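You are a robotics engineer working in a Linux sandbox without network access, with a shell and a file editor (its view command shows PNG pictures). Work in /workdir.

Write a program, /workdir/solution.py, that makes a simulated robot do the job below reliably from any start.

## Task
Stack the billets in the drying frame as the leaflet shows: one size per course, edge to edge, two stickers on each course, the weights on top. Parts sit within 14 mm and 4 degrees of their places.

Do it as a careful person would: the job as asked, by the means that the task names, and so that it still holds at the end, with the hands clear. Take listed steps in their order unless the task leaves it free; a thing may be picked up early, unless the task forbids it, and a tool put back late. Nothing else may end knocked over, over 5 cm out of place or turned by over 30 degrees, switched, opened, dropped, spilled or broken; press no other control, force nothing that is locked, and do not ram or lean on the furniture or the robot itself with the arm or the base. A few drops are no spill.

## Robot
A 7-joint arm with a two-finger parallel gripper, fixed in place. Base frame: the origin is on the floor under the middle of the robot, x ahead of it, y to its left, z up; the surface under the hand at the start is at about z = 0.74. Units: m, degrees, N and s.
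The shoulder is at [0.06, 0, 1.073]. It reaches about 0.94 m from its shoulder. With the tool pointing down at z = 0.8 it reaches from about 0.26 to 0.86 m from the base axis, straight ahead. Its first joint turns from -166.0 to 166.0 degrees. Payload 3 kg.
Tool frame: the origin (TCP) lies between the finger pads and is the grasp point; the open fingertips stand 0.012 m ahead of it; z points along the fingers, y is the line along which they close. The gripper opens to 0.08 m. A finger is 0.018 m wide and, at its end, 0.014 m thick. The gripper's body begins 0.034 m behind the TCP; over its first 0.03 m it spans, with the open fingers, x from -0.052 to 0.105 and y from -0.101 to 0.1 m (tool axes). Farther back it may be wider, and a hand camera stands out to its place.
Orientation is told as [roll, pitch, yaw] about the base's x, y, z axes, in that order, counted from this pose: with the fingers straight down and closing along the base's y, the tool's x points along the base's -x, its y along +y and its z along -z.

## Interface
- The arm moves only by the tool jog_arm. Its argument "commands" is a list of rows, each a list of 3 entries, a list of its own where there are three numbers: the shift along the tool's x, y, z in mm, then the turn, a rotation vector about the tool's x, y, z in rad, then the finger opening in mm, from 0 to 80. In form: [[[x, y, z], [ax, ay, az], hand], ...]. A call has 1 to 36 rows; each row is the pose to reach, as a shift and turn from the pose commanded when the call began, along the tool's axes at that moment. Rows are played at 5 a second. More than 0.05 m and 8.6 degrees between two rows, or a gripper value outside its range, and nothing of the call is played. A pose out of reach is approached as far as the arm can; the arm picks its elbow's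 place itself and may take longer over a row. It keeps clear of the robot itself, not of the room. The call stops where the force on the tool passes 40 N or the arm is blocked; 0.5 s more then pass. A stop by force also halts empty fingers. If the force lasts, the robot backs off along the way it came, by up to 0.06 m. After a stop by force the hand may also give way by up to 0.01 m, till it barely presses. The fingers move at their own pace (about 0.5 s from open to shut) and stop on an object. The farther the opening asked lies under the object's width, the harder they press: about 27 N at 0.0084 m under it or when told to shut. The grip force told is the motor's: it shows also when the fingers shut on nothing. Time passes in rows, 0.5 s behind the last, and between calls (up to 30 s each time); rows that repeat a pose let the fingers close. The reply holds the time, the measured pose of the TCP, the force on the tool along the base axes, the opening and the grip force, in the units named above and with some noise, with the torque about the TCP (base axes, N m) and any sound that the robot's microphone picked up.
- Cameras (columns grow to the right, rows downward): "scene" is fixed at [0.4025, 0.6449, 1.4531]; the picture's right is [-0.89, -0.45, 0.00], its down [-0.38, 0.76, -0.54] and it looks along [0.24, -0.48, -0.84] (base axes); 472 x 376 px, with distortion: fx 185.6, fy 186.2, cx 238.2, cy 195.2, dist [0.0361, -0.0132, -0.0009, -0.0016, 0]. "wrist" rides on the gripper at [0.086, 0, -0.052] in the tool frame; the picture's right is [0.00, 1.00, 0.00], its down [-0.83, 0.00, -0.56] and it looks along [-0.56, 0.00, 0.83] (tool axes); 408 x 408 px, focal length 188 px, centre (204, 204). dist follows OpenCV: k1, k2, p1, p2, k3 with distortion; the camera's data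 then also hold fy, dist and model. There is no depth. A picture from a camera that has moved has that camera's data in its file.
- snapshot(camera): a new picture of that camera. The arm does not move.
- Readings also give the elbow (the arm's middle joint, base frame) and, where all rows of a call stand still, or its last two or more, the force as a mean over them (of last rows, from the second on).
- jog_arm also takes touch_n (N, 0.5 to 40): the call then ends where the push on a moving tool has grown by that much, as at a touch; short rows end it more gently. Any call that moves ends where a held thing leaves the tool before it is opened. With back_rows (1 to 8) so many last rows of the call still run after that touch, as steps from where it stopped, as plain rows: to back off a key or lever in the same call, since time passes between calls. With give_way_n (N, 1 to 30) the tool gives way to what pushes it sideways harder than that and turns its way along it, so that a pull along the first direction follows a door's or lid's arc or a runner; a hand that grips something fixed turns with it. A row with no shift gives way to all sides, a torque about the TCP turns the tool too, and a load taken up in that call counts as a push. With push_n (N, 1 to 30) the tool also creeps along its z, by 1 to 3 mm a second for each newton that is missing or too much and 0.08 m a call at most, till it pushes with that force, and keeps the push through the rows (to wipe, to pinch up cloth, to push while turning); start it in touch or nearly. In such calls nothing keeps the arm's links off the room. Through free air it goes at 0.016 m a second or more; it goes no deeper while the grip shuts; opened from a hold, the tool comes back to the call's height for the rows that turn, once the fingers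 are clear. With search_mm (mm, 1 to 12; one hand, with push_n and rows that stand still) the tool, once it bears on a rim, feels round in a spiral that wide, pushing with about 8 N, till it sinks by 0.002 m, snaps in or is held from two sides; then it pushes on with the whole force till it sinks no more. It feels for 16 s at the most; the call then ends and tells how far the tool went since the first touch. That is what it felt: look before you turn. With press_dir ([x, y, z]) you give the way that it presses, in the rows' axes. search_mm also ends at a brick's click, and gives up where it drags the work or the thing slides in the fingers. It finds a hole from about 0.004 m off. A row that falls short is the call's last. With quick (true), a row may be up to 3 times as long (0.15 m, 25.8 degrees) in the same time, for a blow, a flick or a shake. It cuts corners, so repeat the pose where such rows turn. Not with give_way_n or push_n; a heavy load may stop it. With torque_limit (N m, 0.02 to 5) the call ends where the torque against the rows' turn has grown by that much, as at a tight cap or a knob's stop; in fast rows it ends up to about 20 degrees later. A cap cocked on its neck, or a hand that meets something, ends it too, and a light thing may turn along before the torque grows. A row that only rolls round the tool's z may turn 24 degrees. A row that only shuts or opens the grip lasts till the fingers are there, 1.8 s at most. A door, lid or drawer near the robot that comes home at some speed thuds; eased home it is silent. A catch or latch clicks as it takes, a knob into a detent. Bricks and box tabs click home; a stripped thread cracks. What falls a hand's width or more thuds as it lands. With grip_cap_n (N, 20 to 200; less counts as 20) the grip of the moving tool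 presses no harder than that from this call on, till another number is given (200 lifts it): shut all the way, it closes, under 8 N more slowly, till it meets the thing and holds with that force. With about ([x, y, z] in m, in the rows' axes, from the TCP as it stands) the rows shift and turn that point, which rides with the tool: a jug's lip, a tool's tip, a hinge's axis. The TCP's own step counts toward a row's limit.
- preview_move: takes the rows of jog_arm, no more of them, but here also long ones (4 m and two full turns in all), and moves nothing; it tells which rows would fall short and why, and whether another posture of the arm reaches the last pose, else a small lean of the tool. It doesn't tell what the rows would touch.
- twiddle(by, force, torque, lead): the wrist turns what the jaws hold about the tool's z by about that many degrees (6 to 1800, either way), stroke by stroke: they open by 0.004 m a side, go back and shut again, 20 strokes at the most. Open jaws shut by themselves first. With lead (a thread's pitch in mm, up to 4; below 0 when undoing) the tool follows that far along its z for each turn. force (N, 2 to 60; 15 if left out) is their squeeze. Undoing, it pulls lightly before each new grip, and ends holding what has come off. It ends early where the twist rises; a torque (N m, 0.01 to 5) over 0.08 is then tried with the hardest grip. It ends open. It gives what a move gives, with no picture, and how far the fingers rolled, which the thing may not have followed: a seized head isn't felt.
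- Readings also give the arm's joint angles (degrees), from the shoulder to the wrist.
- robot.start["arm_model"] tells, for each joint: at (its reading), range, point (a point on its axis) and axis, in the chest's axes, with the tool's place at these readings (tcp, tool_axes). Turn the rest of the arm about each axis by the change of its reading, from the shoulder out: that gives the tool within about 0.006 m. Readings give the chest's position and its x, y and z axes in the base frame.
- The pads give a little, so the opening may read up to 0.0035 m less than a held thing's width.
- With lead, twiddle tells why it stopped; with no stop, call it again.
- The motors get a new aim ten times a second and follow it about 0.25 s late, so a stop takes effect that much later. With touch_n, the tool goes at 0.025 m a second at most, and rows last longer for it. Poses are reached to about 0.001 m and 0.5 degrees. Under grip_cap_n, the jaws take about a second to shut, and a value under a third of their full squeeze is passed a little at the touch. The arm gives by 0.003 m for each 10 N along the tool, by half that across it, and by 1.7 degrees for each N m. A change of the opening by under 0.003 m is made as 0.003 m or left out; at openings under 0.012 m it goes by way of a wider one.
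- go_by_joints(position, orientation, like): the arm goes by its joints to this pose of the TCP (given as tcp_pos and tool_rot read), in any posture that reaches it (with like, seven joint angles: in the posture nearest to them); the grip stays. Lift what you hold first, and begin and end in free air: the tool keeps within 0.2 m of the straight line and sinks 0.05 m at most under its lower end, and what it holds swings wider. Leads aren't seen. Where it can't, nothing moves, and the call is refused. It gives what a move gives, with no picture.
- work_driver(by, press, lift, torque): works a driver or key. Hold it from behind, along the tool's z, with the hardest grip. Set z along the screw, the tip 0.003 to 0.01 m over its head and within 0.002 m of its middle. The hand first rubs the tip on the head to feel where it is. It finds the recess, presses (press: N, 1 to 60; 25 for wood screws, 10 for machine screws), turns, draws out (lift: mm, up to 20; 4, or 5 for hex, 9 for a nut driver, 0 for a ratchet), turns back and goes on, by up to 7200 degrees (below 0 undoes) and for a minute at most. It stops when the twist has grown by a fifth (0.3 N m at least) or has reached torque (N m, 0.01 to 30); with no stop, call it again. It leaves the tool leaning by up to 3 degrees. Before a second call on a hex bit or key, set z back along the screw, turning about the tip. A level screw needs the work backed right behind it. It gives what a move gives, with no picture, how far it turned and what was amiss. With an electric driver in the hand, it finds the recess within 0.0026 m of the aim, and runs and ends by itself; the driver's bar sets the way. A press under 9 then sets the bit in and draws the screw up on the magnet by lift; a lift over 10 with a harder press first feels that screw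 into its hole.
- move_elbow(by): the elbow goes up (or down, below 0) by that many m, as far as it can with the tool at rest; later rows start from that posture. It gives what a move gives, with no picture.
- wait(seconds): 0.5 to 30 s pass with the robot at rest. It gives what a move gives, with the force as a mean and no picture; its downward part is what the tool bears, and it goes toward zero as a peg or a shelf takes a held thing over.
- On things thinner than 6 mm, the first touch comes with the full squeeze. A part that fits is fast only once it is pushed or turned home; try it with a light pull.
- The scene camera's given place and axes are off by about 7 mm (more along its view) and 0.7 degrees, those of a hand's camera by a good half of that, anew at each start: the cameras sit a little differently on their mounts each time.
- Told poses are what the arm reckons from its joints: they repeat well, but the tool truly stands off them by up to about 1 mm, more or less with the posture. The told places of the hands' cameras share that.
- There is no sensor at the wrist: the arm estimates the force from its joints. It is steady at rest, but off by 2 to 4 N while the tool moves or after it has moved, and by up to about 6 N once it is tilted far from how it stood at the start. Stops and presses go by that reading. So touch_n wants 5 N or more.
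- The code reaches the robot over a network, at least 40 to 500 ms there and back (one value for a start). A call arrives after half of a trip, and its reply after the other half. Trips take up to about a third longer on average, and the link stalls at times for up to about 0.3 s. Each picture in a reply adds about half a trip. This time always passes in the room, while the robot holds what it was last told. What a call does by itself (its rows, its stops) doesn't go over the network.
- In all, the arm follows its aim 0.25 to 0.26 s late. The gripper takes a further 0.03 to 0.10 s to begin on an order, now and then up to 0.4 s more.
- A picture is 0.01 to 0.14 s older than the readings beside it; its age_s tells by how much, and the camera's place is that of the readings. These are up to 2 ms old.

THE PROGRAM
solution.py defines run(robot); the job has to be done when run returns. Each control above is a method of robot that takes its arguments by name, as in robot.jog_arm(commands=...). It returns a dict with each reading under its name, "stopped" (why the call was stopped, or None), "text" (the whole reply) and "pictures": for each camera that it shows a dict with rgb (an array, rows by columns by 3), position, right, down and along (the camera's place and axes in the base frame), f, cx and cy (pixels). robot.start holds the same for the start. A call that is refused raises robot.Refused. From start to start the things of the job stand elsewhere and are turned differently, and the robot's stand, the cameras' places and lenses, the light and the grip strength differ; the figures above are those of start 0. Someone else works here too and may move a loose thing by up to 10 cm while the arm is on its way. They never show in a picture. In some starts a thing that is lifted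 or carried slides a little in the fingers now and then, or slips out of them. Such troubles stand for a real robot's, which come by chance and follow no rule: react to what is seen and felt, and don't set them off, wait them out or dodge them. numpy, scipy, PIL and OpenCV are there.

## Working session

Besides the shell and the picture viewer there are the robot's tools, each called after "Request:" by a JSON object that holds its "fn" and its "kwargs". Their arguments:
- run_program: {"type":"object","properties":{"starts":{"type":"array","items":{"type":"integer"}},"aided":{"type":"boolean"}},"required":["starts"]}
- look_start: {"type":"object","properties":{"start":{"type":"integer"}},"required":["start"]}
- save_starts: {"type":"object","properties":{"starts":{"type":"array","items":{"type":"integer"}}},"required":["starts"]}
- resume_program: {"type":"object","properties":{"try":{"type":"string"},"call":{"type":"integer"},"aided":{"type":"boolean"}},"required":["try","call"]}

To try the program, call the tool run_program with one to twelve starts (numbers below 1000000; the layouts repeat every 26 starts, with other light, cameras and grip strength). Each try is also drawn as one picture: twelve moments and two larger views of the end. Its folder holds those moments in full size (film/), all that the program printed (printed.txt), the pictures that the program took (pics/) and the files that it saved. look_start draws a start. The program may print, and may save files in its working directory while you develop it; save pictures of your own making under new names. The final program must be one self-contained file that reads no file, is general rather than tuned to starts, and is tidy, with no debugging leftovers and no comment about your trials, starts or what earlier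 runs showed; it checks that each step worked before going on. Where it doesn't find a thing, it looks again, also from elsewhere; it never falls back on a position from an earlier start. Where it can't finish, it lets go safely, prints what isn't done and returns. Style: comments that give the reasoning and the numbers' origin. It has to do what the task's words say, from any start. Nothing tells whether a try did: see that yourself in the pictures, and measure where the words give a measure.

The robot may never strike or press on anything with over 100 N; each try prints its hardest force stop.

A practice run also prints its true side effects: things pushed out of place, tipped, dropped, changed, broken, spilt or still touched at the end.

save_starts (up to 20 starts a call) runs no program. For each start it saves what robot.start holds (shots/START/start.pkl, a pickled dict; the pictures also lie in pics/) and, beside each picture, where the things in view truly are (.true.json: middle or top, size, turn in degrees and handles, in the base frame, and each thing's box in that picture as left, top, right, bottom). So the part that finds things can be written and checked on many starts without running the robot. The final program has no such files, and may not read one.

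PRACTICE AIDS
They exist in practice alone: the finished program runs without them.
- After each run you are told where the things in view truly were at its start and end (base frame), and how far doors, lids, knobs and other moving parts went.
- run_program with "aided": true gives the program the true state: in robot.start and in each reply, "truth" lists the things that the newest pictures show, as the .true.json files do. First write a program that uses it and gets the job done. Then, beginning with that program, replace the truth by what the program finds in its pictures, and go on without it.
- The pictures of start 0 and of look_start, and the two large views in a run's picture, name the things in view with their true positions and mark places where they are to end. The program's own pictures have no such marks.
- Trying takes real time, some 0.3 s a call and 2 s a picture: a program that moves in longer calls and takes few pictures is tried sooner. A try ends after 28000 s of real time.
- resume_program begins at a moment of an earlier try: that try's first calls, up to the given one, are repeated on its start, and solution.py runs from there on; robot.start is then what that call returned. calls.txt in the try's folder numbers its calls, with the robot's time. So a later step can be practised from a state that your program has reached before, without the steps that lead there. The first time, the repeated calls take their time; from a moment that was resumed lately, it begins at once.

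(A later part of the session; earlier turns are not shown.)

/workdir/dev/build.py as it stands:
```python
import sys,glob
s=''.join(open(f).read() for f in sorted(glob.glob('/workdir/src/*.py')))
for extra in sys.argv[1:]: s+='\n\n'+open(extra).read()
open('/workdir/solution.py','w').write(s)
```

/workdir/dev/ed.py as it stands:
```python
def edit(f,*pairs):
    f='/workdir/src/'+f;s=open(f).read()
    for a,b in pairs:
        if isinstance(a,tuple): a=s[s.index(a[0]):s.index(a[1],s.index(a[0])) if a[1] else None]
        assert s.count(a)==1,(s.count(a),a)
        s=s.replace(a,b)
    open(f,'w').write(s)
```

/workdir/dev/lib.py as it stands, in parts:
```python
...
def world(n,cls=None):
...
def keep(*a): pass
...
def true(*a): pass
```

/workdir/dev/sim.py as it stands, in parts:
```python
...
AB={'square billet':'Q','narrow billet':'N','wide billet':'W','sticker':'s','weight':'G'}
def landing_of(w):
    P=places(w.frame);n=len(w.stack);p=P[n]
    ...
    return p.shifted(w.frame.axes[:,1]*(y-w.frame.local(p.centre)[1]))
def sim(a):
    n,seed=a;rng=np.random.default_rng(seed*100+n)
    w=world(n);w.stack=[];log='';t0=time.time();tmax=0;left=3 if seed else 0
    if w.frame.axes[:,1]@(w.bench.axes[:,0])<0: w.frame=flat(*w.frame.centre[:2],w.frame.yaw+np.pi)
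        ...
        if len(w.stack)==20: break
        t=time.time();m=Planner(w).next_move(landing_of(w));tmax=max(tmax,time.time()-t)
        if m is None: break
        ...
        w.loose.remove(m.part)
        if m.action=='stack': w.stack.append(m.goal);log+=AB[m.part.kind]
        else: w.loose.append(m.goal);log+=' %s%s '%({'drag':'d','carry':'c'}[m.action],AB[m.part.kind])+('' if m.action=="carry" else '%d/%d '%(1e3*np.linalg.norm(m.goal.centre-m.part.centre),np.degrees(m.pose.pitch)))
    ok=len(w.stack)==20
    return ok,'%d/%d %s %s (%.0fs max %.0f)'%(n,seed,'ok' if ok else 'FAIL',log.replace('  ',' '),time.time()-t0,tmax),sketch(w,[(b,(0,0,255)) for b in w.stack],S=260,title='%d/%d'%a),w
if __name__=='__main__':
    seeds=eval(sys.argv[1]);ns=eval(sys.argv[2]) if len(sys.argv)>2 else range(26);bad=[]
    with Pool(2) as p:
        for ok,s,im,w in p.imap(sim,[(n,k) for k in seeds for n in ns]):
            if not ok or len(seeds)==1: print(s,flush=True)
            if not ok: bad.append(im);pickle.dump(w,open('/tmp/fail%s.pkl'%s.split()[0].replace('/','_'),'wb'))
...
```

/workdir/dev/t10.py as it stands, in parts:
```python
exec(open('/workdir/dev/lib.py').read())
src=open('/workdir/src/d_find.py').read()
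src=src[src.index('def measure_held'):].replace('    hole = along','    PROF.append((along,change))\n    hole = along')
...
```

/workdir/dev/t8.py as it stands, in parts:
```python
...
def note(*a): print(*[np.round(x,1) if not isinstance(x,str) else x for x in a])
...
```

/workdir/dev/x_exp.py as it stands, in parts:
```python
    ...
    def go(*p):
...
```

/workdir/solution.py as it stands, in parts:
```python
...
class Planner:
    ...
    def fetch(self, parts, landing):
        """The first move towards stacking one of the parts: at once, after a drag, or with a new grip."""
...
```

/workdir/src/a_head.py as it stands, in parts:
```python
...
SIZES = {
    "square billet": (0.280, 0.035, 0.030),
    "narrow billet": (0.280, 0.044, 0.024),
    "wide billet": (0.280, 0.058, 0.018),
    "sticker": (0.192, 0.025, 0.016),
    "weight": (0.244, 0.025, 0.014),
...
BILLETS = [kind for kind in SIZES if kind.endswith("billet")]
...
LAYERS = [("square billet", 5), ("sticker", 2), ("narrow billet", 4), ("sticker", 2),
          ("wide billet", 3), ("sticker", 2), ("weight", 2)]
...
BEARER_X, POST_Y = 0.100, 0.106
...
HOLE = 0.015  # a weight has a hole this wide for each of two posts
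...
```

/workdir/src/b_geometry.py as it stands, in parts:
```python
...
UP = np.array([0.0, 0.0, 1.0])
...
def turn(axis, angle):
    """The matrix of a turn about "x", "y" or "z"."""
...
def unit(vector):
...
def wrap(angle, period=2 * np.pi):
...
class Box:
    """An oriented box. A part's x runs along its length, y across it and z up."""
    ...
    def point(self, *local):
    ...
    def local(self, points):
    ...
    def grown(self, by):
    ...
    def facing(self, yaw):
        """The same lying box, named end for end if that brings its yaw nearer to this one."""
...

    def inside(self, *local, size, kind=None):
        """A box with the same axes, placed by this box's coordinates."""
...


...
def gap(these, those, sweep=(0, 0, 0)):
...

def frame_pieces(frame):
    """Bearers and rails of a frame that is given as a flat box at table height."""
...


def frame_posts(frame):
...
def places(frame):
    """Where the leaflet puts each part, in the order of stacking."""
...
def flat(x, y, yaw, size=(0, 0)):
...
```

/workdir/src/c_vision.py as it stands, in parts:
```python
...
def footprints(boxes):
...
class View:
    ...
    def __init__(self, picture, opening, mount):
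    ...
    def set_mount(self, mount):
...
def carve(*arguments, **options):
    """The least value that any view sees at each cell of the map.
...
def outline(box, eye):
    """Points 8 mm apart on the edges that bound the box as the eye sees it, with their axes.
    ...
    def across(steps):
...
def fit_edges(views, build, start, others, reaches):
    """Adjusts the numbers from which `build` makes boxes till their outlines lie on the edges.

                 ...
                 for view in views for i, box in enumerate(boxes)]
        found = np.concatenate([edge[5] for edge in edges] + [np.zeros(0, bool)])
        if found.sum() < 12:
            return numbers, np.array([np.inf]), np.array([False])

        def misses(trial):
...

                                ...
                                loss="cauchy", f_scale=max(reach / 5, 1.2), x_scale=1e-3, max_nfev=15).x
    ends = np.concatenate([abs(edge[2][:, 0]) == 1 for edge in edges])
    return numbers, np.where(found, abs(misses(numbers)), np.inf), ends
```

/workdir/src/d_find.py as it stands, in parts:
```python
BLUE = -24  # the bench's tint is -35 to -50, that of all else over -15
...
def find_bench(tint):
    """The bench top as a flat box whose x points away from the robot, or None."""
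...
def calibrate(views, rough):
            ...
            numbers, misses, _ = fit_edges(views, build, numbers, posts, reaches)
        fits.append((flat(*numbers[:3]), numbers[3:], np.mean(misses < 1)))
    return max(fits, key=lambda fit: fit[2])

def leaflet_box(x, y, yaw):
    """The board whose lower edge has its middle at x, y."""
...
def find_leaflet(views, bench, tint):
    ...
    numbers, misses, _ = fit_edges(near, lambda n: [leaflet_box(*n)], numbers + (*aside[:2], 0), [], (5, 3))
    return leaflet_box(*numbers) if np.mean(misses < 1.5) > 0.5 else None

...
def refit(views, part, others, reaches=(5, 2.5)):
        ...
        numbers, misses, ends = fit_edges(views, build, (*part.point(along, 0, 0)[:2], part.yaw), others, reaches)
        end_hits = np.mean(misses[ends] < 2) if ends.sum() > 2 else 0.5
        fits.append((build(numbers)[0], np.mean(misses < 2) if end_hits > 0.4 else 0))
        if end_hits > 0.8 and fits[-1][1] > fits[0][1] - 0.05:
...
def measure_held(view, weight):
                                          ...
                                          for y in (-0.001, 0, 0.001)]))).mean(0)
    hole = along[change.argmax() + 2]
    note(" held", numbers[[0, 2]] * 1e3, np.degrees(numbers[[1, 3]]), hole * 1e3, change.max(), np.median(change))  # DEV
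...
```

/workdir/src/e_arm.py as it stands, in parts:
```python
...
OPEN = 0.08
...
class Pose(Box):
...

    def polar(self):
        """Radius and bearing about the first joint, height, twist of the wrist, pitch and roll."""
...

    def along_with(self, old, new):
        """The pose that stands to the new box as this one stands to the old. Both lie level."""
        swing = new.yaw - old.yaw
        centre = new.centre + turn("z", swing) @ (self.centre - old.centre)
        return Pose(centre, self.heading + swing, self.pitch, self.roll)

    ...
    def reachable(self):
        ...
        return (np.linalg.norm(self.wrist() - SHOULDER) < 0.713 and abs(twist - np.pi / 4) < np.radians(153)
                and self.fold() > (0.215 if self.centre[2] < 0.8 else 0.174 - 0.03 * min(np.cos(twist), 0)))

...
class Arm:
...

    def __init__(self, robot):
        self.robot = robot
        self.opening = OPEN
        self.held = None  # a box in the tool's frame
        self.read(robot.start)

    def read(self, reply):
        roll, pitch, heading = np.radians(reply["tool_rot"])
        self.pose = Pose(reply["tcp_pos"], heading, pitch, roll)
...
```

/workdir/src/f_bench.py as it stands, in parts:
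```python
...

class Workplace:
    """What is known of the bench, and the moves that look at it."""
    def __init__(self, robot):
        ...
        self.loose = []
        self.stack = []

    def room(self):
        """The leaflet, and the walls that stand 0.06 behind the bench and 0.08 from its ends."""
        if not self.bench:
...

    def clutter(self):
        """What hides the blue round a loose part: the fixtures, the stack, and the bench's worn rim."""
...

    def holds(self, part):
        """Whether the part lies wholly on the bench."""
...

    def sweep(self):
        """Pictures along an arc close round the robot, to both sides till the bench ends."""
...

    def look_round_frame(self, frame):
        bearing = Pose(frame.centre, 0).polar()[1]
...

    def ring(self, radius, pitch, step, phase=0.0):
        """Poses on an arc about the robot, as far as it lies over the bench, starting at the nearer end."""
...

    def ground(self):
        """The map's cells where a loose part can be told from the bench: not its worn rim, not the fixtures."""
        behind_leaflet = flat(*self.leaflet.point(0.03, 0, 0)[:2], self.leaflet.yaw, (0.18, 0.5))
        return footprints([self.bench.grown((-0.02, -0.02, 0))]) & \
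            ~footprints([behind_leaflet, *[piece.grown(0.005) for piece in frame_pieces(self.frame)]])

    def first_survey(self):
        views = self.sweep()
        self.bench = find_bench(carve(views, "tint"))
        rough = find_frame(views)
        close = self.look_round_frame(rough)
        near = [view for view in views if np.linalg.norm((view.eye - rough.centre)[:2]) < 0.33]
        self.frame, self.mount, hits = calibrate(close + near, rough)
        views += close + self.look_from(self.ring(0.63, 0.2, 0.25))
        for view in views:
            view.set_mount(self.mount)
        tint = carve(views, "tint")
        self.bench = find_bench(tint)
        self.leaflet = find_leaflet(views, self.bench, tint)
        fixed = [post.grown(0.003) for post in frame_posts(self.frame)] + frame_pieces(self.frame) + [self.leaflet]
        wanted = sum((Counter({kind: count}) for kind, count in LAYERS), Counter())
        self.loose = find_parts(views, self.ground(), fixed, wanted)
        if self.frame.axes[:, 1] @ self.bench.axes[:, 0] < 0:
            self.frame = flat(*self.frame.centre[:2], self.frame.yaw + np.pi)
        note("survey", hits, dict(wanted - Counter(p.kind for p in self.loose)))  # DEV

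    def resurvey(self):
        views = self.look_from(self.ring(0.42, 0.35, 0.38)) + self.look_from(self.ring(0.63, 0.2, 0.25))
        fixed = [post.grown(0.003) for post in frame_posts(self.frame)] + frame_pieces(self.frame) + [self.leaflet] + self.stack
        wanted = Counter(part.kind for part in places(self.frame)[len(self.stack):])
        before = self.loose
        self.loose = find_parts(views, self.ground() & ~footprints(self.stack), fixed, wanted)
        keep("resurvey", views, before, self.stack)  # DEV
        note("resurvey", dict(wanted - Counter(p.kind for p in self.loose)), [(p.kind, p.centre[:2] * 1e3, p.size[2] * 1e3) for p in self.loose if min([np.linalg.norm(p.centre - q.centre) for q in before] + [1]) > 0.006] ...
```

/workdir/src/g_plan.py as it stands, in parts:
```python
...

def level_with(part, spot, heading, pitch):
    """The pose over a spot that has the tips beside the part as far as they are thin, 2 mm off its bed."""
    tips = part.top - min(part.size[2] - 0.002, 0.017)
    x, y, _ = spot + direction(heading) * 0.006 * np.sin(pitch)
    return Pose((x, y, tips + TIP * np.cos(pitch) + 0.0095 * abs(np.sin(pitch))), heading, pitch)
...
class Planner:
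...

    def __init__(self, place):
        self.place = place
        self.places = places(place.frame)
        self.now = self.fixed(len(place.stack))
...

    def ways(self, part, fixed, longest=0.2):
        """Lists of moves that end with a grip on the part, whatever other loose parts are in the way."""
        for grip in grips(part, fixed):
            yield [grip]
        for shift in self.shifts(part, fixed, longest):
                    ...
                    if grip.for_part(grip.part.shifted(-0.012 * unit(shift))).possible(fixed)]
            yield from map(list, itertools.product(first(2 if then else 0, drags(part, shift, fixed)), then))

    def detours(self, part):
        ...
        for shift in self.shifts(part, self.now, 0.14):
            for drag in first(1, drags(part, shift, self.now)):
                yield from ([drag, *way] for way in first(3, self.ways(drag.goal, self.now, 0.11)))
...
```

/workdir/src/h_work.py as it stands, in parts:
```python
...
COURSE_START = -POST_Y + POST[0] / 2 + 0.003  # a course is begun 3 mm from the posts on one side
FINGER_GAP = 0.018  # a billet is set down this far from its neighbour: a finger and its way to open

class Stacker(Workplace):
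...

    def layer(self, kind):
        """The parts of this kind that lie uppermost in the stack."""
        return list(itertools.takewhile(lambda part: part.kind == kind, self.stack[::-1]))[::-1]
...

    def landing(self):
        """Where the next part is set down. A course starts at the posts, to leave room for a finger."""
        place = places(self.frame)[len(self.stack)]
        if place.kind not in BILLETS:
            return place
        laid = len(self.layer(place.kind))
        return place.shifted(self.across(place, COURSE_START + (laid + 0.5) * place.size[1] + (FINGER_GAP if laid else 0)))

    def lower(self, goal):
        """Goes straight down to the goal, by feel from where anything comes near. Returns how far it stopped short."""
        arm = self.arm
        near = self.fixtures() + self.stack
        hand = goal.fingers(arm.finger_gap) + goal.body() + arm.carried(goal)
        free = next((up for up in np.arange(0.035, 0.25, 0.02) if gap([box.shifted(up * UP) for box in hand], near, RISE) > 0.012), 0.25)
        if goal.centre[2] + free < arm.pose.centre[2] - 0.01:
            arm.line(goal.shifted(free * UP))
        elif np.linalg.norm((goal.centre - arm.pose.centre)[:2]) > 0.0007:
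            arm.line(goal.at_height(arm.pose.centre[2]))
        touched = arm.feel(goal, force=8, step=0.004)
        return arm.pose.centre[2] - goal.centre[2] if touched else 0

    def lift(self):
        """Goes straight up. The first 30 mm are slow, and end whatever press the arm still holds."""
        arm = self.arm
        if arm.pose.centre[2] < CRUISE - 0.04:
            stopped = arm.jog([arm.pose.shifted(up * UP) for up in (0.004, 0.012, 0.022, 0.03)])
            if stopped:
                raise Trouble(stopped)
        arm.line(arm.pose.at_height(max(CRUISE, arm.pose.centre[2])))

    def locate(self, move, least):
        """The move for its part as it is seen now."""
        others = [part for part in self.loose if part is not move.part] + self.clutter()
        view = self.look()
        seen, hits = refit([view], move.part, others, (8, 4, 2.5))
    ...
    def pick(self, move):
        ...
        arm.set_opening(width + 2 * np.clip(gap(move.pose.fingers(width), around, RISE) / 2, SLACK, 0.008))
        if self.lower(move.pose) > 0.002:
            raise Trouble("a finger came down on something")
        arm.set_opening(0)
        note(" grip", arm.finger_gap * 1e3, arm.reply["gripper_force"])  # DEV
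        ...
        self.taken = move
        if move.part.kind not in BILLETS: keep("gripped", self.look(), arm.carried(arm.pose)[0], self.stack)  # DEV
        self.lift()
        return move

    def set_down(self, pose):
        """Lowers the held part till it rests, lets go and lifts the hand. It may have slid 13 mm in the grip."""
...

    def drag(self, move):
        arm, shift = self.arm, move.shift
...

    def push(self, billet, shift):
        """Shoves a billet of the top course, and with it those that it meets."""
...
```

View /workdir/v/a.png

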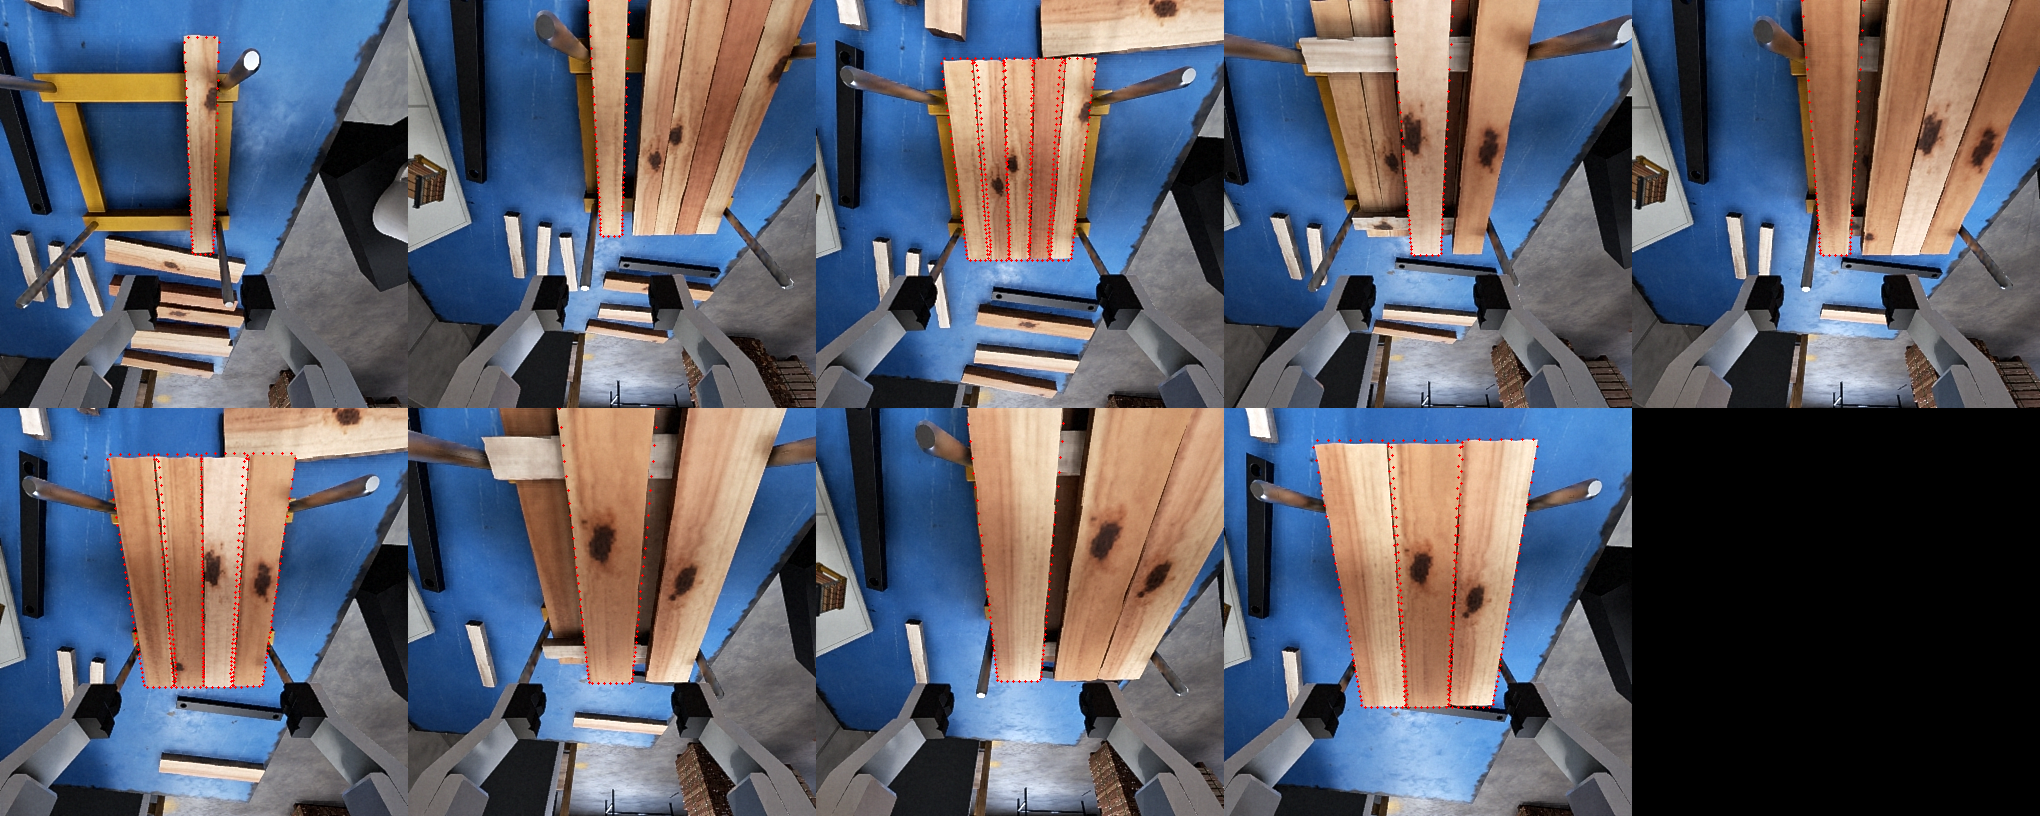

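```bash
cd /workdir && cp -r src /tmp/src_bak_ctx5 && cat > /tmp/e1.py <<'EOF'
exec(open('/workdir/dev/ed.py').read())
edit('c_vision.py',
('''        if found.sum() < 12:
            return numbers, np.array([np.inf]), np.array([False])
''','''        ends = np.concatenate([abs(edge[2][:, 0]) == 1 for edge in edges])
        if found.sum() < 12:
            return numbers, np.full(len(found), np.inf), ends
'''),
('''    ends = np.concatenate([abs(edge[2][:, 0]) == 1 for edge in edges])
    return numbers, np.where(found, abs(misses(numbers)), np.inf), ends
''','''    return numbers, np.where(found, abs(misses(numbers)), np.inf), ends


def hit_share(misses, within=2):
    return np.sum(misses < within) / max(len(misses), 1)
'''),
(' for edge in edges] + [np.zeros(0, bool)])',' for edge in edges])'))
edit('d_find.py',
('np.mean(misses < 1)))','hit_share(misses, 1)))'),
('if np.mean(misses < 1.5) > 0.5','if hit_share(misses, 1.5) > 0.5'),
('end_hits = np.mean(misses[ends] < 2) if','end_hits = hit_share(misses[ends]) if'),
('np.mean(misses < 2) if end_hits','hit_share(misses) if end_hits'),
(('    hole = along[change.argmax() + 2]',None),'''    # The hole's near rim is the first step, and stands 25 times over the grain or more.
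    strong = np.flatnonzero(change > max(8 * np.median(change), 0.25 * change.max()))
    if not len(strong):
        return None
    hole = along[strong[0] + change[strong[0]:][:6].argmax() + 2]
    note(" held", numbers[[0, 2]] * 1e3, np.degrees(numbers[[1, 3]]), hole * 1e3)  # DEV
    return build(*numbers[:2]).shifted(seen.axes[:, 0] * near * (hole - (POST_Y - HOLE / 2)))


def measure_course(view, course, others):
    """The billets of the top course as they lie, by the course's outline, and the share of hits."""
    def build(numbers):
        return [Box((x, y, billet.centre[2]), turn("z", yaw), billet.size, billet.kind)
                for billet, (x, y, yaw) in zip(course, numbers.reshape(-1, 3))]

    start = np.ravel([(*billet.centre[:2], billet.yaw) for billet in course])
    numbers, misses, _ = fit_edges([view], build, start, others, (10, 5, 3))
    return build(numbers), hit_share(misses)
'''),
('''def leaflet_box(''','''def refit_frame(views, frame, others):
    """The frame moved to where the pictures show it, and the misses of its outline."""
    posts = [post.grown(0.003) for post in frame_posts(frame)]
    numbers, misses, _ = fit_edges(views, lambda n: frame_pieces(flat(*n)), (*frame.centre[:2], frame.yaw),
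                                   others + posts, (8, 4, 2.5))
    return flat(*numbers), misses


def leaflet_box('''))
edit('b_geometry.py',
('''    def inside(self,''','''    def along_with(self, old, new):
        """The box that stands to the new box as this one stands to the old."""
        return Box(new.point(*old.local(self.centre)), new.axes @ old.axes.T @ self.axes, self.size, self.kind)

    def inside(self,'''))
edit('f_bench.py',
('''        self.stack = []

''','''        self.stack = []
        self.surveys = 0

'''),
('''class Workplace:''','''def found(thing, name):
    if thing is None:
        raise Trouble(f"{name} was not found")
    return thing


class Workplace:'''),
(('    def clutter(self):','    def holds('),'''    def screens(self):
        """The fixtures and the stack, which hide the bench in pictures. The posts blur 3 mm wider."""
        posts = [post.grown(0.003) for post in frame_posts(self.frame)]
        return posts + frame_pieces(self.frame) + self.stack + [self.leaflet]

    def rims(self):
        """The worn rim of the bench and the floor beyond it: no blue shows there."""
        depth, width = self.bench.size[:2] / 2 - 0.025
        return [self.bench.inside(-depth - 0.1, 0, 0, size=(0.2, 2, 0)),
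                *[self.bench.inside(0, side * (width + 0.1), 0, size=(1, 0.2, 0)) for side in (-1, 1)]]

    def all_but(self, parts):
        """All that can be mistaken for these parts' outline, or hide it."""
        return [box for box in self.loose + self.screens() + self.rims() if box not in parts]

'''),
(('    def sweep(self):','    def look_round_frame'),'''    def sweep(self, phase):
        """Pictures along an arc close round the robot, to both sides till the bench ends."""
        views = []
        for bearings in (np.arange(0, 111, 22), np.arange(-22, -111, -22)):  # beyond, the arm meets its stand
            for bearing in np.radians(bearings + 10 * phase * np.sign(bearings)):
                views += self.look_from([Pose.from_polar(0.42 + 0.05 * phase, bearing, 1.01, 0, 0.35, 0)])
                if np.mean(views[-1].tint[:200] < BLUE) < 0.12:
                    break
        return views

'''),
('def ring(self, radius, pitch, step, phase=0.0):','def ring(self, radius, pitch, step, phase):'),
(('    def ground(self):',None),'''    def ground(self):
        """The map's cells where a loose part can be told from the bench."""
        behind_leaflet = flat(*self.leaflet.point(0.03, 0, 0)[:2], self.leaflet.yaw, (0.18, 0.5))
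        covered = [behind_leaflet, *self.stack, *[piece.grown(0.005) for piece in frame_pieces(self.frame)]]
        return footprints([self.bench.grown((-0.02, -0.02, 0))]) & ~footprints(covered)

    def survey_frame(self, views):
        """Measures the frame from four sides; while it is bare, the camera's mount too. Returns those views."""
        if self.stack:
            close = self.look_round_frame(self.frame)
            frame, misses = refit_frame(close, self.frame, self.stack + self.loose + self.rims())
            note(" frame", self.frame.local(frame.centre)[:2] * 1e3, np.degrees(frame.yaw - self.frame.yaw), len(misses), hit_share(misses))  # DEV
            # Half hidden by the stack it is measured to 1 mm only, so a lesser shift is not believed.
            if hit_share(misses) > 0.7 and moved(self.frame, frame) > 0.002:
                self.stack = [part.along_with(self.frame, frame) for part in self.stack]
                self.frame = frame
            return close
        rough = found(find_frame(views), "the frame")
        close = self.look_round_frame(rough)
        near = [view for view in views if np.linalg.norm((view.eye - rough.centre)[:2]) < 0.33]
        frame, mount, hits = calibrate(close + near, rough)
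        note(" frame", hits)  # DEV
        if hits < 0.7:  # a good fit has 0.9
            raise Trouble("the frame's outline is not plain")
        self.frame, self.mount = frame.facing(self.bench.yaw - np.pi / 2), mount
        return close

    def survey(self):
        """Maps the bench, each time from other places. It looks once more where parts are missing."""
        phase = 0.38 * self.surveys % 1
        self.surveys += 1
        if self.leaflet:
            views = self.look_from(self.ring(0.42, 0.35, 0.38, phase))
        else:
            views = self.sweep(phase)
            self.bench = found(find_bench(carve(views, "tint")), "the bench")
        views += self.survey_frame(views)
        wanted = Counter(part.kind for part in places(self.frame)[len(self.stack):])
        before = self.loose  # DEV
        for radius, pitch, offset in ((0.63, 0.2, 0), (0.55, 0, 0.5)):
            views += self.look_from(self.ring(radius, pitch, 0.25, phase + offset))
            for view in views:
                view.set_mount(self.mount)
            if not self.leaflet:
                tint = carve(views, "tint")
                self.bench = found(find_bench(tint), "the bench")
                self.leaflet = found(find_leaflet(views, self.bench, tint), "the leaflet")
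            self.loose = find_parts(views, self.ground(), self.screens(), wanted)
            missing = wanted - Counter(part.kind for part in self.loose)
            note("survey", dict(missing), [(p.kind, p.centre[:2] * 1e3, p.size[2] * 1e3) for p in self.loose if before and min([np.linalg.norm(p.centre - q.centre) for q in before] + [1]) > 0.006])  # DEV
            if not missing:
                break
        if before or missing: keep("resurvey", views, before, self.stack)  # DEV
'''))
edit('b_geometry.py',
('''def frame_pieces(frame):''','''def moved(old, new):
    """How far a frame's posts have shifted between two of its poses."""
    return max(np.linalg.norm(a.centre - b.centre) for a, b in zip(frame_posts(old), frame_posts(new)))


def frame_pieces(frame):'''))
edit('g_plan.py',
('''    def __init__(self, place):
        self.place = place
''','''    def __init__(self, place, tried):
        self.place = place
        self.tried = tried
'''),
('''    def ways(self, part, fixed, longest=0.2):''','''    def untried(self, moves):
        """A move that has failed would most likely fail again."""
        return (move for move in moves if not any(
            np.linalg.norm(move.pose.centre - pose.centre) < 0.005 and abs(move.pose.axes - pose.axes).max() < 0.06
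            for pose in self.tried))

    def ways(self, part, fixed, longest=0.2):'''),
('''        for grip in grips(part, fixed):
            yield [grip]''','''        for grip in self.untried(grips(part, fixed)):
            yield [grip]'''),
('''            yield from map(list, itertools.product(first(2 if then else 0, drags(part, shift, fixed)), then))''',
'''            for drag in first(2 if then else 0, self.untried(drags(part, shift, fixed))):
                yield from ([drag, grip] for grip in then)'''),
('first(1, drags(part, shift, self.now))','first(1, self.untried(drags(part, shift, self.now)))'))
edit('h_work.py',
(('    def layer(self, kind):','    def layer(self, kind):\n    '[:0]+'        """The parts of this kind'),'''    def __init__(self, robot):
        super().__init__(robot)
        self.tried = []  # the poses of all moves so far
        self.taken = None  # the grip by which the held part was picked up
        self.settled = False  # whether the top layer lies as it should

    def layer(self, kind):
'''),
(('    def landing(self):','    def lift(self):'),'''    def landing(self):
        """Where the next part is set down."""
        place = places(self.frame)[len(self.stack)]
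        if place.kind in BILLETS:
            # A course starts at the posts, which leaves room for a finger beside its last billet.
            laid = len(self.layer(place.kind))
            y = COURSE_START + (laid + 0.5) * place.size[1] + (FINGER_GAP if laid else 0)
            return place.shifted(self.across(place, y))
        if place.kind == "sticker":
            # Over a bearer close to the robot the arm cannot fold enough, so the sticker lands farther in.
            inward = self.frame.axes[:, 0] * -np.sign(self.frame.local(place.centre)[0])
            spots = [place.shifted(by * inward) for by in np.arange(0, 0.1, 0.01)]
            return next((spot for spot in spots if Pose(spot.centre, spot.yaw).fold() > 0.195), place)
        return place

    def lower(self, goal):
        """Goes straight down to the goal, by feel from where anything comes near. Returns how far it fell short."""
        arm = self.arm
        near = self.fixtures() + self.stack
        hand = goal.fingers(arm.finger_gap) + goal.body() + arm.carried(goal)
        free = next((up for up in np.arange(0.035, 0.25, 0.02)
                     if gap([box.shifted(up * UP) for box in hand], near, RISE) > 0.012), 0.25)
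        if goal.centre[2] + free < arm.pose.centre[2] - 0.01:
            arm.line(goal.shifted(free * UP))
        elif np.linalg.norm((goal.centre - arm.pose.centre)[:2]) > 0.0007:
            arm.line(goal.at_height(arm.pose.centre[2]))
        # The force reading wanders by up to 4 N as the arm moves, so only a second stop counts.
        for _ in range(2):
            if not arm.feel(goal, force=8, step=0.004):
                return 0
            note(" STOP", (arm.pose.centre - goal.centre) * 1e3, arm.reply["wrist_force"], arm.reply["moment"])  # DEV
        return arm.pose.centre[2] - goal.centre[2]

'''),
('''        others = [part for part in self.loose if part is not move.part] + self.clutter()
''','''        others = self.all_but([move.part])
'''),
('''        if self.lower(move.pose) > 0.002:
            raise Trouble("a finger came down on something")
''','''        short = self.lower(move.pose)
        if short > grip_depth(move.part) - 0.009:  # less than half a pad is no safe hold
            raise Trouble("the hand came down on something")
        move = move._replace(pose=move.pose.shifted(short * UP))
'''),
('''        if move.part.kind not in BILLETS: keep("gripped", self.look(), arm.carried(arm.pose)[0], self.stack)  # DEV
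''',''),
(('    def set_down(self, pose):','    def drag(self, move):'),'''    def take_over(self, move, fixed):
        """Picks the part up and brings it high over its goal. Returns the pose that sets it down."""
        put = self.pick(move).put(move.goal, fixed + self.loose)
        if not put:
            raise Trouble("the hold does not serve to set the part down")
        self.travel(put.pose.at_height(CRUISE))
        return put.pose

    def let_go(self):
        self.arm.held = None
        self.arm.set_opening(self.arm.finger_gap + 0.005)

    def set_down(self, pose):
        """Lowers the held part till it rests and lets go. It may have slid 13 mm in the grip."""
        arm = self.arm
        if self.lower(pose.shifted(0.013 * UP)) > 0.002 or not arm.feel(pose.shifted(-0.005 * UP), step=0.0015):
            raise Trouble("the part did not come to rest where it should")
        note(" down", (arm.pose.centre - pose.centre) * 1e3)  # DEV
        self.let_go()

    def carry(self, move):
        self.set_down(self.take_over(move, self.fixtures() + self.stack))
        self.loose.append(move.goal)
        self.lift()

'''),
(('    def push(self, billet, shift):',None),'''    def push(self, parts, shift):
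        """Shoves the first of these stacked parts, and with it the others, which lie against it."""
        if np.linalg.norm(shift) < 0.002:
            return
        arm, kind = self.arm, parts[0].kind
        moves = list(pushes(parts[0], shift, self.room() + frame_posts(self.frame)))
        if not moves:
            raise Trouble(f"there is no room to push the {kind}")
        move = min(moves, key=lambda move: (sum(move.pose.is_like(pose) for pose in self.tried), move.pose.fold() < 0.215))
        self.tried.append(move.pose)
        arm.opening = move.opening
        self.travel(move.pose.at_height(CRUISE))
        if self.lower(move.pose) > 0.003:
            raise Trouble("a finger came down on the stack")
        # A full course slides at 5 N and the frame at 20 N.
        end = move.pose.shifted(move.shift)
        arm.feel(end, force=12, step=0.002)
        short = (end.centre - arm.pose.centre) @ unit(shift)
        note(" push", short * 1e3, np.array(arm.reply["wrist_force"]) @ unit(shift), bool(arm.reply["stopped"]))  # DEV
        arm.line(arm.pose.shifted(-0.004 * unit(shift)))
        self.lift()
        if short > 0.003:
            raise Trouble(f"the {kind} would not slide")
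        self.stack = [part.shifted(shift) if part in parts else part for part in self.stack]

    def close_course(self, kind):
        """Pushes the last billet up to its neighbour, and a full course to the middle of the frame."""
        course, width = self.layer(kind), SIZES[kind][1]
        self.push(course[-1:], self.across(course[-1], self.frame.local(course[0].centre)[1] + (len(course) - 1) * width))
        if len(course) == dict(LAYERS)[kind]:
            course = self.layer(kind)
            self.push(course, self.across(course[0], (1 - len(course)) / 2 * width))

    def inspect_course(self, kind):
        """Looks at the full course from above, and pushes in a billet that stands out at an end."""
        course, arm = self.layer(kind), self.arm
        arm.opening = OPEN
        # Leaning by 12 degrees and looking along the billets, the camera has both their ends in view.
        poses = [Pose((*self.frame.centre[:2], 1.0), self.frame.yaw + half, np.radians(12)) for half in (0, np.pi)]
        self.travel(min(poses, key=lambda pose: (not pose.reachable(), abs(pose.polar()[3] - np.pi / 4))))
        view = self.look()
        seen, hits = measure_course(view, course, self.all_but(course))
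        keep("course", view, course[0], self.stack); note(" course", hits, [np.round(b.local(a.centre)[:2] * 1e3).astype(int) for a, b in zip(seen, course)]); true(course)  # DEV
        for billet, actual in zip(course, seen):
            along = billet.local(actual.centre)[0]
            if hits > 0.6 and abs(along) > 0.009:  # 14 mm are allowed, and the picture is good to 3
                off = billet.shifted(along * billet.axes[:, 0])
                self.stack[self.stack.index(billet)] = off
                self.push([off], billet.centre - off.centre)

    def settle(self):
        """Brings the top layer from where its parts were set down to where they belong."""
        last = self.stack[-1]
        if last.kind == "sticker":
            self.push([last], places(self.frame)[len(self.stack) - 1].centre - last.centre)
        elif last.kind in BILLETS:
            self.close_course(last.kind)
            if len(self.layer(last.kind)) == dict(LAYERS)[last.kind]:
                self.inspect_course(last.kind)

    def check_frame(self):
        """The frame stands loose on the bench too. The held part hides it in some pictures."""
        arm, view = self.arm, self.look()
        others = [part.grown(0.004) for part in arm.carried(arm.pose) + self.stack] + self.loose + self.rims()
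        seen, misses = refit_frame([view], self.frame, others)
        keep("held", view, arm.carried(arm.pose)[0], self.stack); true(arm.carried(arm.pose))  # DEV
        if len(misses) > 30 and (hit_share(misses) < 0.8 or moved(self.frame, seen) > 0.004): note(" frame?", len(misses), hit_share(misses), moved(self.frame, seen) * 1e3)  # DEV
        if len(misses) > 30 and (hit_share(misses) < 0.5 or moved(self.frame, seen) > 0.008):
            raise Trouble("the frame is not where it was")

    def thread(self, pose, landing):
        """Lowers the held weight over its two posts and lets go."""
        self.set_down(pose)

    def stack_part(self, move):
        landing = move.goal
        pose = self.take_over(move, self.fixtures())
        self.check_frame()
        if landing.kind in BILLETS:
            # Past the post tops it keeps 8 mm farther from them than where it lands.
            inward = -0.008 * np.sign(self.frame.local(landing.centre)[1]) * self.frame.axes[:, 1]
            if self.lower(pose.shifted(inward + 0.028 * UP)):
                raise Trouble("the billet met something over the stack")
        if landing.kind == "weight":
            self.thread(pose, landing)
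        else:
            self.set_down(pose)
        self.stack.append(landing)
        self.settled = False
        self.lift()
        if landing.kind not in BILLETS: keep("placed", self.look(), landing, self.stack); true([landing])  # DEV

    def step(self):
        if self.stack and not self.settled:
            self.settle()
        self.settled = True
        landing = self.landing()
        move = Planner(self, self.tried).next_move(landing) or Planner(self, []).next_move(landing)
        if not move:
            raise Trouble(f"no {landing.kind} was found that the hand can get at")
        note(len(self.stack), move.action, move.part.kind[:3], tuple(int(v * 1e3) for v in move.part.centre[:2]), round(np.degrees(move.pose.pitch)), "t%d" % self.arm.reply["clock"])  # DEV
        self.tried.append(move.pose)
        {"drag": self.drag, "carry": self.carry, "stack": self.stack_part}[move.action](move)

    def free_hand(self):
        """Lifts the hand clear, and puts a held part back where it came from."""
        arm = self.arm
        if not arm.held and arm.finger_gap > arm.opening + 0.003:
            self.let_go()
        self.lift()
        if arm.held:
            self.travel(self.taken.pose.at_height(CRUISE))
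            self.lower(self.taken.pose.shifted(-0.002 * UP))
            self.let_go()
            self.lift()
        arm.opening = OPEN

    def work(self):
        """Stacks part by part. After any trouble it frees the hand and maps the bench anew."""
        total, mapped, patience = sum(count for _, count in LAYERS), False, PATIENCE
        while len(self.stack) < total and patience > 0:
            stacked = len(self.stack)
            try:
                if not mapped:
                    self.free_hand()
                    self.survey()
                    mapped = True
                self.step()
                patience = PATIENCE if len(self.stack) > stacked else patience - 1
            except (Trouble, self.robot.Refused) as trouble:
                print(f"Looking again: {trouble}")
                note("TROUBLE", str(trouble)[:60], self.arm.pose.centre * 1e3, self.arm.reply["wrist_force"], self.arm.reply["clock"], [k[:90] for k in self.arm.reply["text"].split("\\n") if "heard" in k or "sound" in k or "reach" in k])  # DEV
                mapped, patience = False, patience - 4
        if len(self.stack) == total:
            print("The stack is complete.")
            return
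        with contextlib.suppress(Trouble, self.robot.Refused):
            self.free_hand()
        left = [kind for kind, count in LAYERS for _ in range(count)][len(self.stack):]
        print("Not done. Still to be stacked:", dict(Counter(left)))


def run(robot):
    Stacker(robot).work()
'''),
('''FINGER_GAP = 0.018''','''PATIENCE = 24  # so many moves may pass with no part stacked; a failed one counts as four
FINGER_GAP = 0.018'''))
edit('g_plan.py',
(('        return (move for move in moves if not any(','    def ways('),'''        return (move for move in moves if not any(map(move.pose.is_like, self.tried)))

'''),
('''def level_with(part, spot, heading, pitch):
    """The pose over a spot that has the tips beside the part as far as they are thin, 2 mm off its bed."""
    tips = part.top - min(part.size[2] - 0.002, 0.017)
''','''def grip_depth(part):
    """The tips go down beside a part as far as they are thin, and stay 2 mm off its bed."""
    return min(part.size[2] - 0.002, 0.017)


def level_with(part, spot, heading, pitch):
    """The pose over a spot that has the tips at their depth beside the part."""
    tips = part.top - grip_depth(part)
'''))
edit('e_arm.py',
('''    def polar(self):''','''    def is_like(self, other):
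        return np.linalg.norm(self.centre - other.centre) < 0.005 and abs(self.axes - other.axes).max() < 0.06

    def polar(self):'''))
EOF
python /tmp/e1.py && sed -i 's/^        put = self.pick(move).put(move.goal, fixed + self.loose)/        put = self.pick(move).put(move.goal, fixed + self.loose)/' src/h_work.py && python - <<'EOF'
import re
s=open('/workdir/dev/sim.py').read()
s=s.replace(s[s.index('def landing_of'):s.index('def sim(')],'def landing_of(w): return w.landing()\n')
s=s.replace('w=world(n);','w=world(n,Stacker);').replace('Planner(w)','Planner(w,[])')
s=s.replace("if m.action=='stack': w.stack.append(m.goal);log+=AB[m.part.kind]","""if m.action=='stack':
            w.stack.append(m.goal);log+=AB[m.part.kind]
            def push(parts,shift):
                global PL
                if np.linalg.norm(shift)<.002: return
                ms=list(pushes(parts[0],shift,w.room()+frame_posts(w.frame)))
                PL+='NOPUSH' if not ms else '^%.0f'%(max(x.pose.fold() for x in ms)*1e3) if max(x.pose.fold() for x in ms)<.215 else ''
                w.stack=[p.shifted(shift) if p in parts else p for p in w.stack]
            global PL;PL='';w.push=push;w.inspect_course=lambda k:None;w.settle();log+=PL;del w.push,w.inspect_course""")
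open('/workdir/dev/sim.py','w').write(s)
EOF
OMP_NUM_THREADS=1 timeout 570 python dev/sim.py "[0]"
```

```text
0/0 ok Q cG dG 55/12 Q cG QQ cG dW 30/0 QssNNN dN 29/0 NssWW cW Ws ds 55/12 sGG (27s max 7)
1/0 ok Q cG Q cs dG 80/0 cG QQQssNNN cG dN 54/0 NssWW dW 30/25 WssGG (27s max 3)
2/0 ok QQQQ cN dQ 80/25 QssNNN dN 30/0 Nss dG 30/0 cG ds 80/25 WW dW 30/0 WssG dG 29/0 G (42s max 4)
3/0 ok Q dW 54/0 Q cN cW QQ cG QssNNNNssWWWs ds 29/25 sG dG 55/0 G (24s max 3)
4/0 ok QQ cN cW QQQssNNNN ds 30/0 ssWWW ds 80/25 s ds 55/25 sG dG 55/0 G (19s max 2)
5/0 ok QQ cG QQ cs dG 55/0 QssNNN cG dN 55/0 Nss cG WW cG dW 55/38 WssGG (35s max 4)
6/0 ok  cG dG 29/0 cG ds 79/-12 ds 79/38 QQ cN cs QQ dQ 130/12 QssNNNNssWW dW 54/0 W ds 29/0 s ds 30/12 sGG (46s max 7)
7/0 ok QQ cN cW QQQssNNNNs ds 105/-28 sWWW ds 30/-12 s ds 80/25 sG dG 55/0 G (14s max 2)
8/0 ok Q cG Q dG 54/0 cG QQQssNNN dN 55/0 NssWW cG dW 30/25 WssGG (20s max 4)
9/0 ok Q cG dG 80/12 Q cG QQQssNNN cG dN 54/0 NssWW dW 29/25 Ws ds 55/12 sGG (26s max 3)
10/0 ok QQ cG dG 54/12 cG QQQssNNNNssWW cW W ds 54/0 s ds 55/12 sGG (12s max 2)
11/0 ok  cQ cW QQQQ cG QssNNNNssWWW ds 104/12 s ds 80/25 sG dG 79/0 G (33s max 3)
12/0 ok  cs cN Q cs cW QQQ cG dQ 30/0 QssNNNNssWWWssG dG 80/0 G (38s max 7)
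13/0 ok  cs ds 30/-28 QQ cN dW 30/12 Q cW Q cQ QssNNNN ds 80/25 s ds 29/-12 sWWW ds 80/-28 s ds 80/25 sG dG 30/0 G (44s max 5)
14/0 ok Q cG QQQQssNNN cG dN 54/0 Ns ds 80/-12 sWWWs ds 80/-28 sG cG G (17s max 2)
15/0 ok Q cQ cW QQQ cG dG 54/12 cG QssNNNNssWWWssGG (15s max 3)
16/0 ok Q dW 30/12 Q dN 29/0 cW QQ cN QssNNN cs ds 104/38 NssWWWs ds 30/12 sG dG 55/0 G (28s max 3)
17/0 ok QQ cG QQ dQ 29/0 QssNNN dN 55/0 NssWW cG dW 30/25 W ds 80/25 s ds 79/-28 s dG 80/0 GG (49s max 5)
18/0 ok QQ cN dW 30/12 Q cW QQNOPUSHssNNNN^208ssWWW^208s ds 55/12 sGG (9s max 1)
19/0 ok  cQ cN QQQQQssNNNNssWW dW 30/25 WssG dG 54/0 G (25s max 3)
20/0 ok QQ cG QQQssNNN cG dN 29/0 NssWW dW 54/38 Wss dG 104/12 GG (37s max 3)
21/0 ok  cG dG 54/38 Q cG QQQQssNNN dN 54/0 NssWW dW 29/25 W ds 54/-12 s ds 79/25 sGG (26s max 4)
22/0 ok QQ cG QQQssNNN dN 54/0 NssWW dW 180/0 W ds 54/-28 s ds 105/25 sG dG 55/0 G (37s max 5)
23/0 ok QQQQQssNNN dN 54/0 NssWW dW 54/25 WssG dG 55/0 G (27s max 2)
24/0 ok  cG dG 30/0 cs ds 30/38 QQ dG 30/25 cG QQQssNN dN 54/0 N cG dN 55/0 NssWW dW 54/25 Ws ds 79/25 sGG (44s max 7)
25/0 ok  cG QQQQQssNNN dN 54/0 NssWW dW 55/38 W ds 54/12 s ds 79/25 sG dG 30/0 G (38s max 3)
0 failed
```

```bash
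cd /workdir && cat > dev/t12.py <<'EOF'
exec(open('/workdir/dev/lib.py').read())
for n in range(26):
    w=world(n,Stacker);w.frame=w.frame.facing(w.bench.yaw-np.pi/2);P=places(w.frame)
    p=P[0].shifted(-w.frame.axes[:,1]*.0095);sh=w.frame.axes[:,1]*.0095
    allm=[]
    Move.possible0=Move.possible
    ok=list(pushes(p,sh,w.room()+frame_posts(w.frame)))
    f=Move.possible;Move.possible=lambda s,x:True;allm=list(pushes(p,sh,[]));Move.possible=f
    r=np.hypot(*(w.frame.centre-SHOULDER)[:2])
    if r<.43: print(n,'r%.3f'%r,'yaw%.0f'%np.degrees(wrap(w.frame.yaw-Pose(w.frame.centre,0).polar()[1],np.pi)),len(ok),[('%d/%d/%d f%.0f room%.0f'%(m.opening*1e3,np.degrees(m.pose.pitch),np.degrees(m.pose.polar()[3]),m.pose.fold()*1e3,m.room(frame_posts(w.frame)).min()*1e3)) for m in allm] if n in(18,7) else max(m.pose.fold() for m in ok))
EOF
python dev/t12.py
```

```text
3 r0.418 yaw84 1 0.22774253843157938
7 r0.408 yaw76 1 ['0/0/71 f207 room-16', '0/0/-108 f207 room-16', '80/0/68 f170 room10', '80/0/-111 f170 room10', '0/14/69 f232 room1', '0/14/-107 f194 room1', '80/14/66 f198 room1', '80/14/-109 f155 room1', '0/0/74 f201 room-30', '0/0/-112 f214 room-30', '80/0/72 f163 room10', '80/0/-115 f178 room10']
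16 r0.409 yaw77 1 0.23183234089799123
18 r0.390 yaw80 0 ['0/0/75 f187 room-16', '0/0/-104 f187 room-16', '80/0/73 f149 room10', '80/0/-106 f149 room10', '0/14/73 f208 room1', '0/14/-102 f179 room1', '80/14/71 f173 room1', '80/14/-104 f140 room1', '0/0/79 f183 room-30', '0/0/-108 f193 room-30', '80/0/78 f144 room10', '80/0/-111 f155 room10']
19 r0.325 yaw-3 4 0.3241464548544816
20 r0.417 yaw-3 8 0.4236983319181605
23 r0.390 yaw-1 5 0.3883756980100682
25 r0.400 yaw-9 8 0.41847055643097025
```

```bash
cd /workdir && cat > /tmp/e2.py <<'EOF'
exec(open('/workdir/dev/ed.py').read())
edit('e_arm.py',('self.centre[2] < 0.8 else','self.centre[2] < 0.794 else'))
edit('h_work.py',('''        if not moves:
            raise Trouble(f"there is no room to push the {kind}")
''','''        if not moves and np.linalg.norm(shift) < 0.01:  # 14 mm are allowed
            return
        if not moves:
            raise Trouble(f"there is no room to push the {kind}")
'''))
EOF
python /tmp/e2.py; cat > dev/x_thread.py <<'EOF'
class X(Stacker):
    def landing(self): return places(self.frame)[19]
    def thread(self,pose,landing):
        arm=self.arm;hover=pose.shifted(.04*UP)
        self.lower(hover)
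        def meas():
            w=measure_held(self.look(),arm.carried(arm.pose)[0])
            if w: note(' w',landing.local(w.centre)*1e3)
        meas()
        down=(-UP@pose.axes).tolist()
        for off in [(0,0),(2.5,0),(-2.5,0),(0,2.5),(0,-2.5),(4.5,0),(-4.5,0),(0,4.5),(0,-4.5)]:
            for m in 'ABC':
                d=landing.axes@(*np.array(off)*1e-3,0)
                arm.line(hover.shifted(d));t0=arm.reply['clock']
                goal=pose.shifted(d)
                if m=='A': arm.feel(goal,force=12,step=.002)
                elif m=='B':
                    arm.jog([hover.shifted(d-UP*.0015*k) for k in range(1,28)]+[goal],give_way_n=3,touch_n=12)
                else:
                    if arm.feel(goal,force=7,step=.002):
                        note('  stop',(arm.pose.centre-goal.centre)[2]*1e3)
                        arm.jog([arm.pose]*3,push_n=10,search_mm=5,press_dir=down)
                        note(' ',[k[:150] for k in arm.reply['text'].split('\n') if 'search' in k or 'felt' in k])
                note(m,off,'at',(arm.pose.centre-pose.centre)@landing.axes*1e3,'F',np.array(arm.reply['wrist_force'])@landing.axes,'yaw',np.degrees(wrap(arm.pose.heading-pose.heading)),'t%.0f'%(arm.reply['clock']-t0),str(arm.reply['stopped'])[:50])
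                arm.jog([arm.pose.at_height(z) for z in np.linspace(arm.pose.centre[2],hover.centre[2],8)[1:]])
            meas()
        raise SystemExit
def run(robot):
    w=X(robot);w.survey()
    while True:
        p=Planner(w,[]);m=p.fetch([q for q in w.loose if q.kind=='weight'],w.landing());note(m.action)
        {"drag": w.drag, "carry": w.carry, "stack": w.stack_part}[m.action](m)
EOF
python dev/build.py dev/devtools.py dev/x_thread.py; python -c "import ast;ast.parse(open('solution.py').read())"
```

```text
(no output)
```

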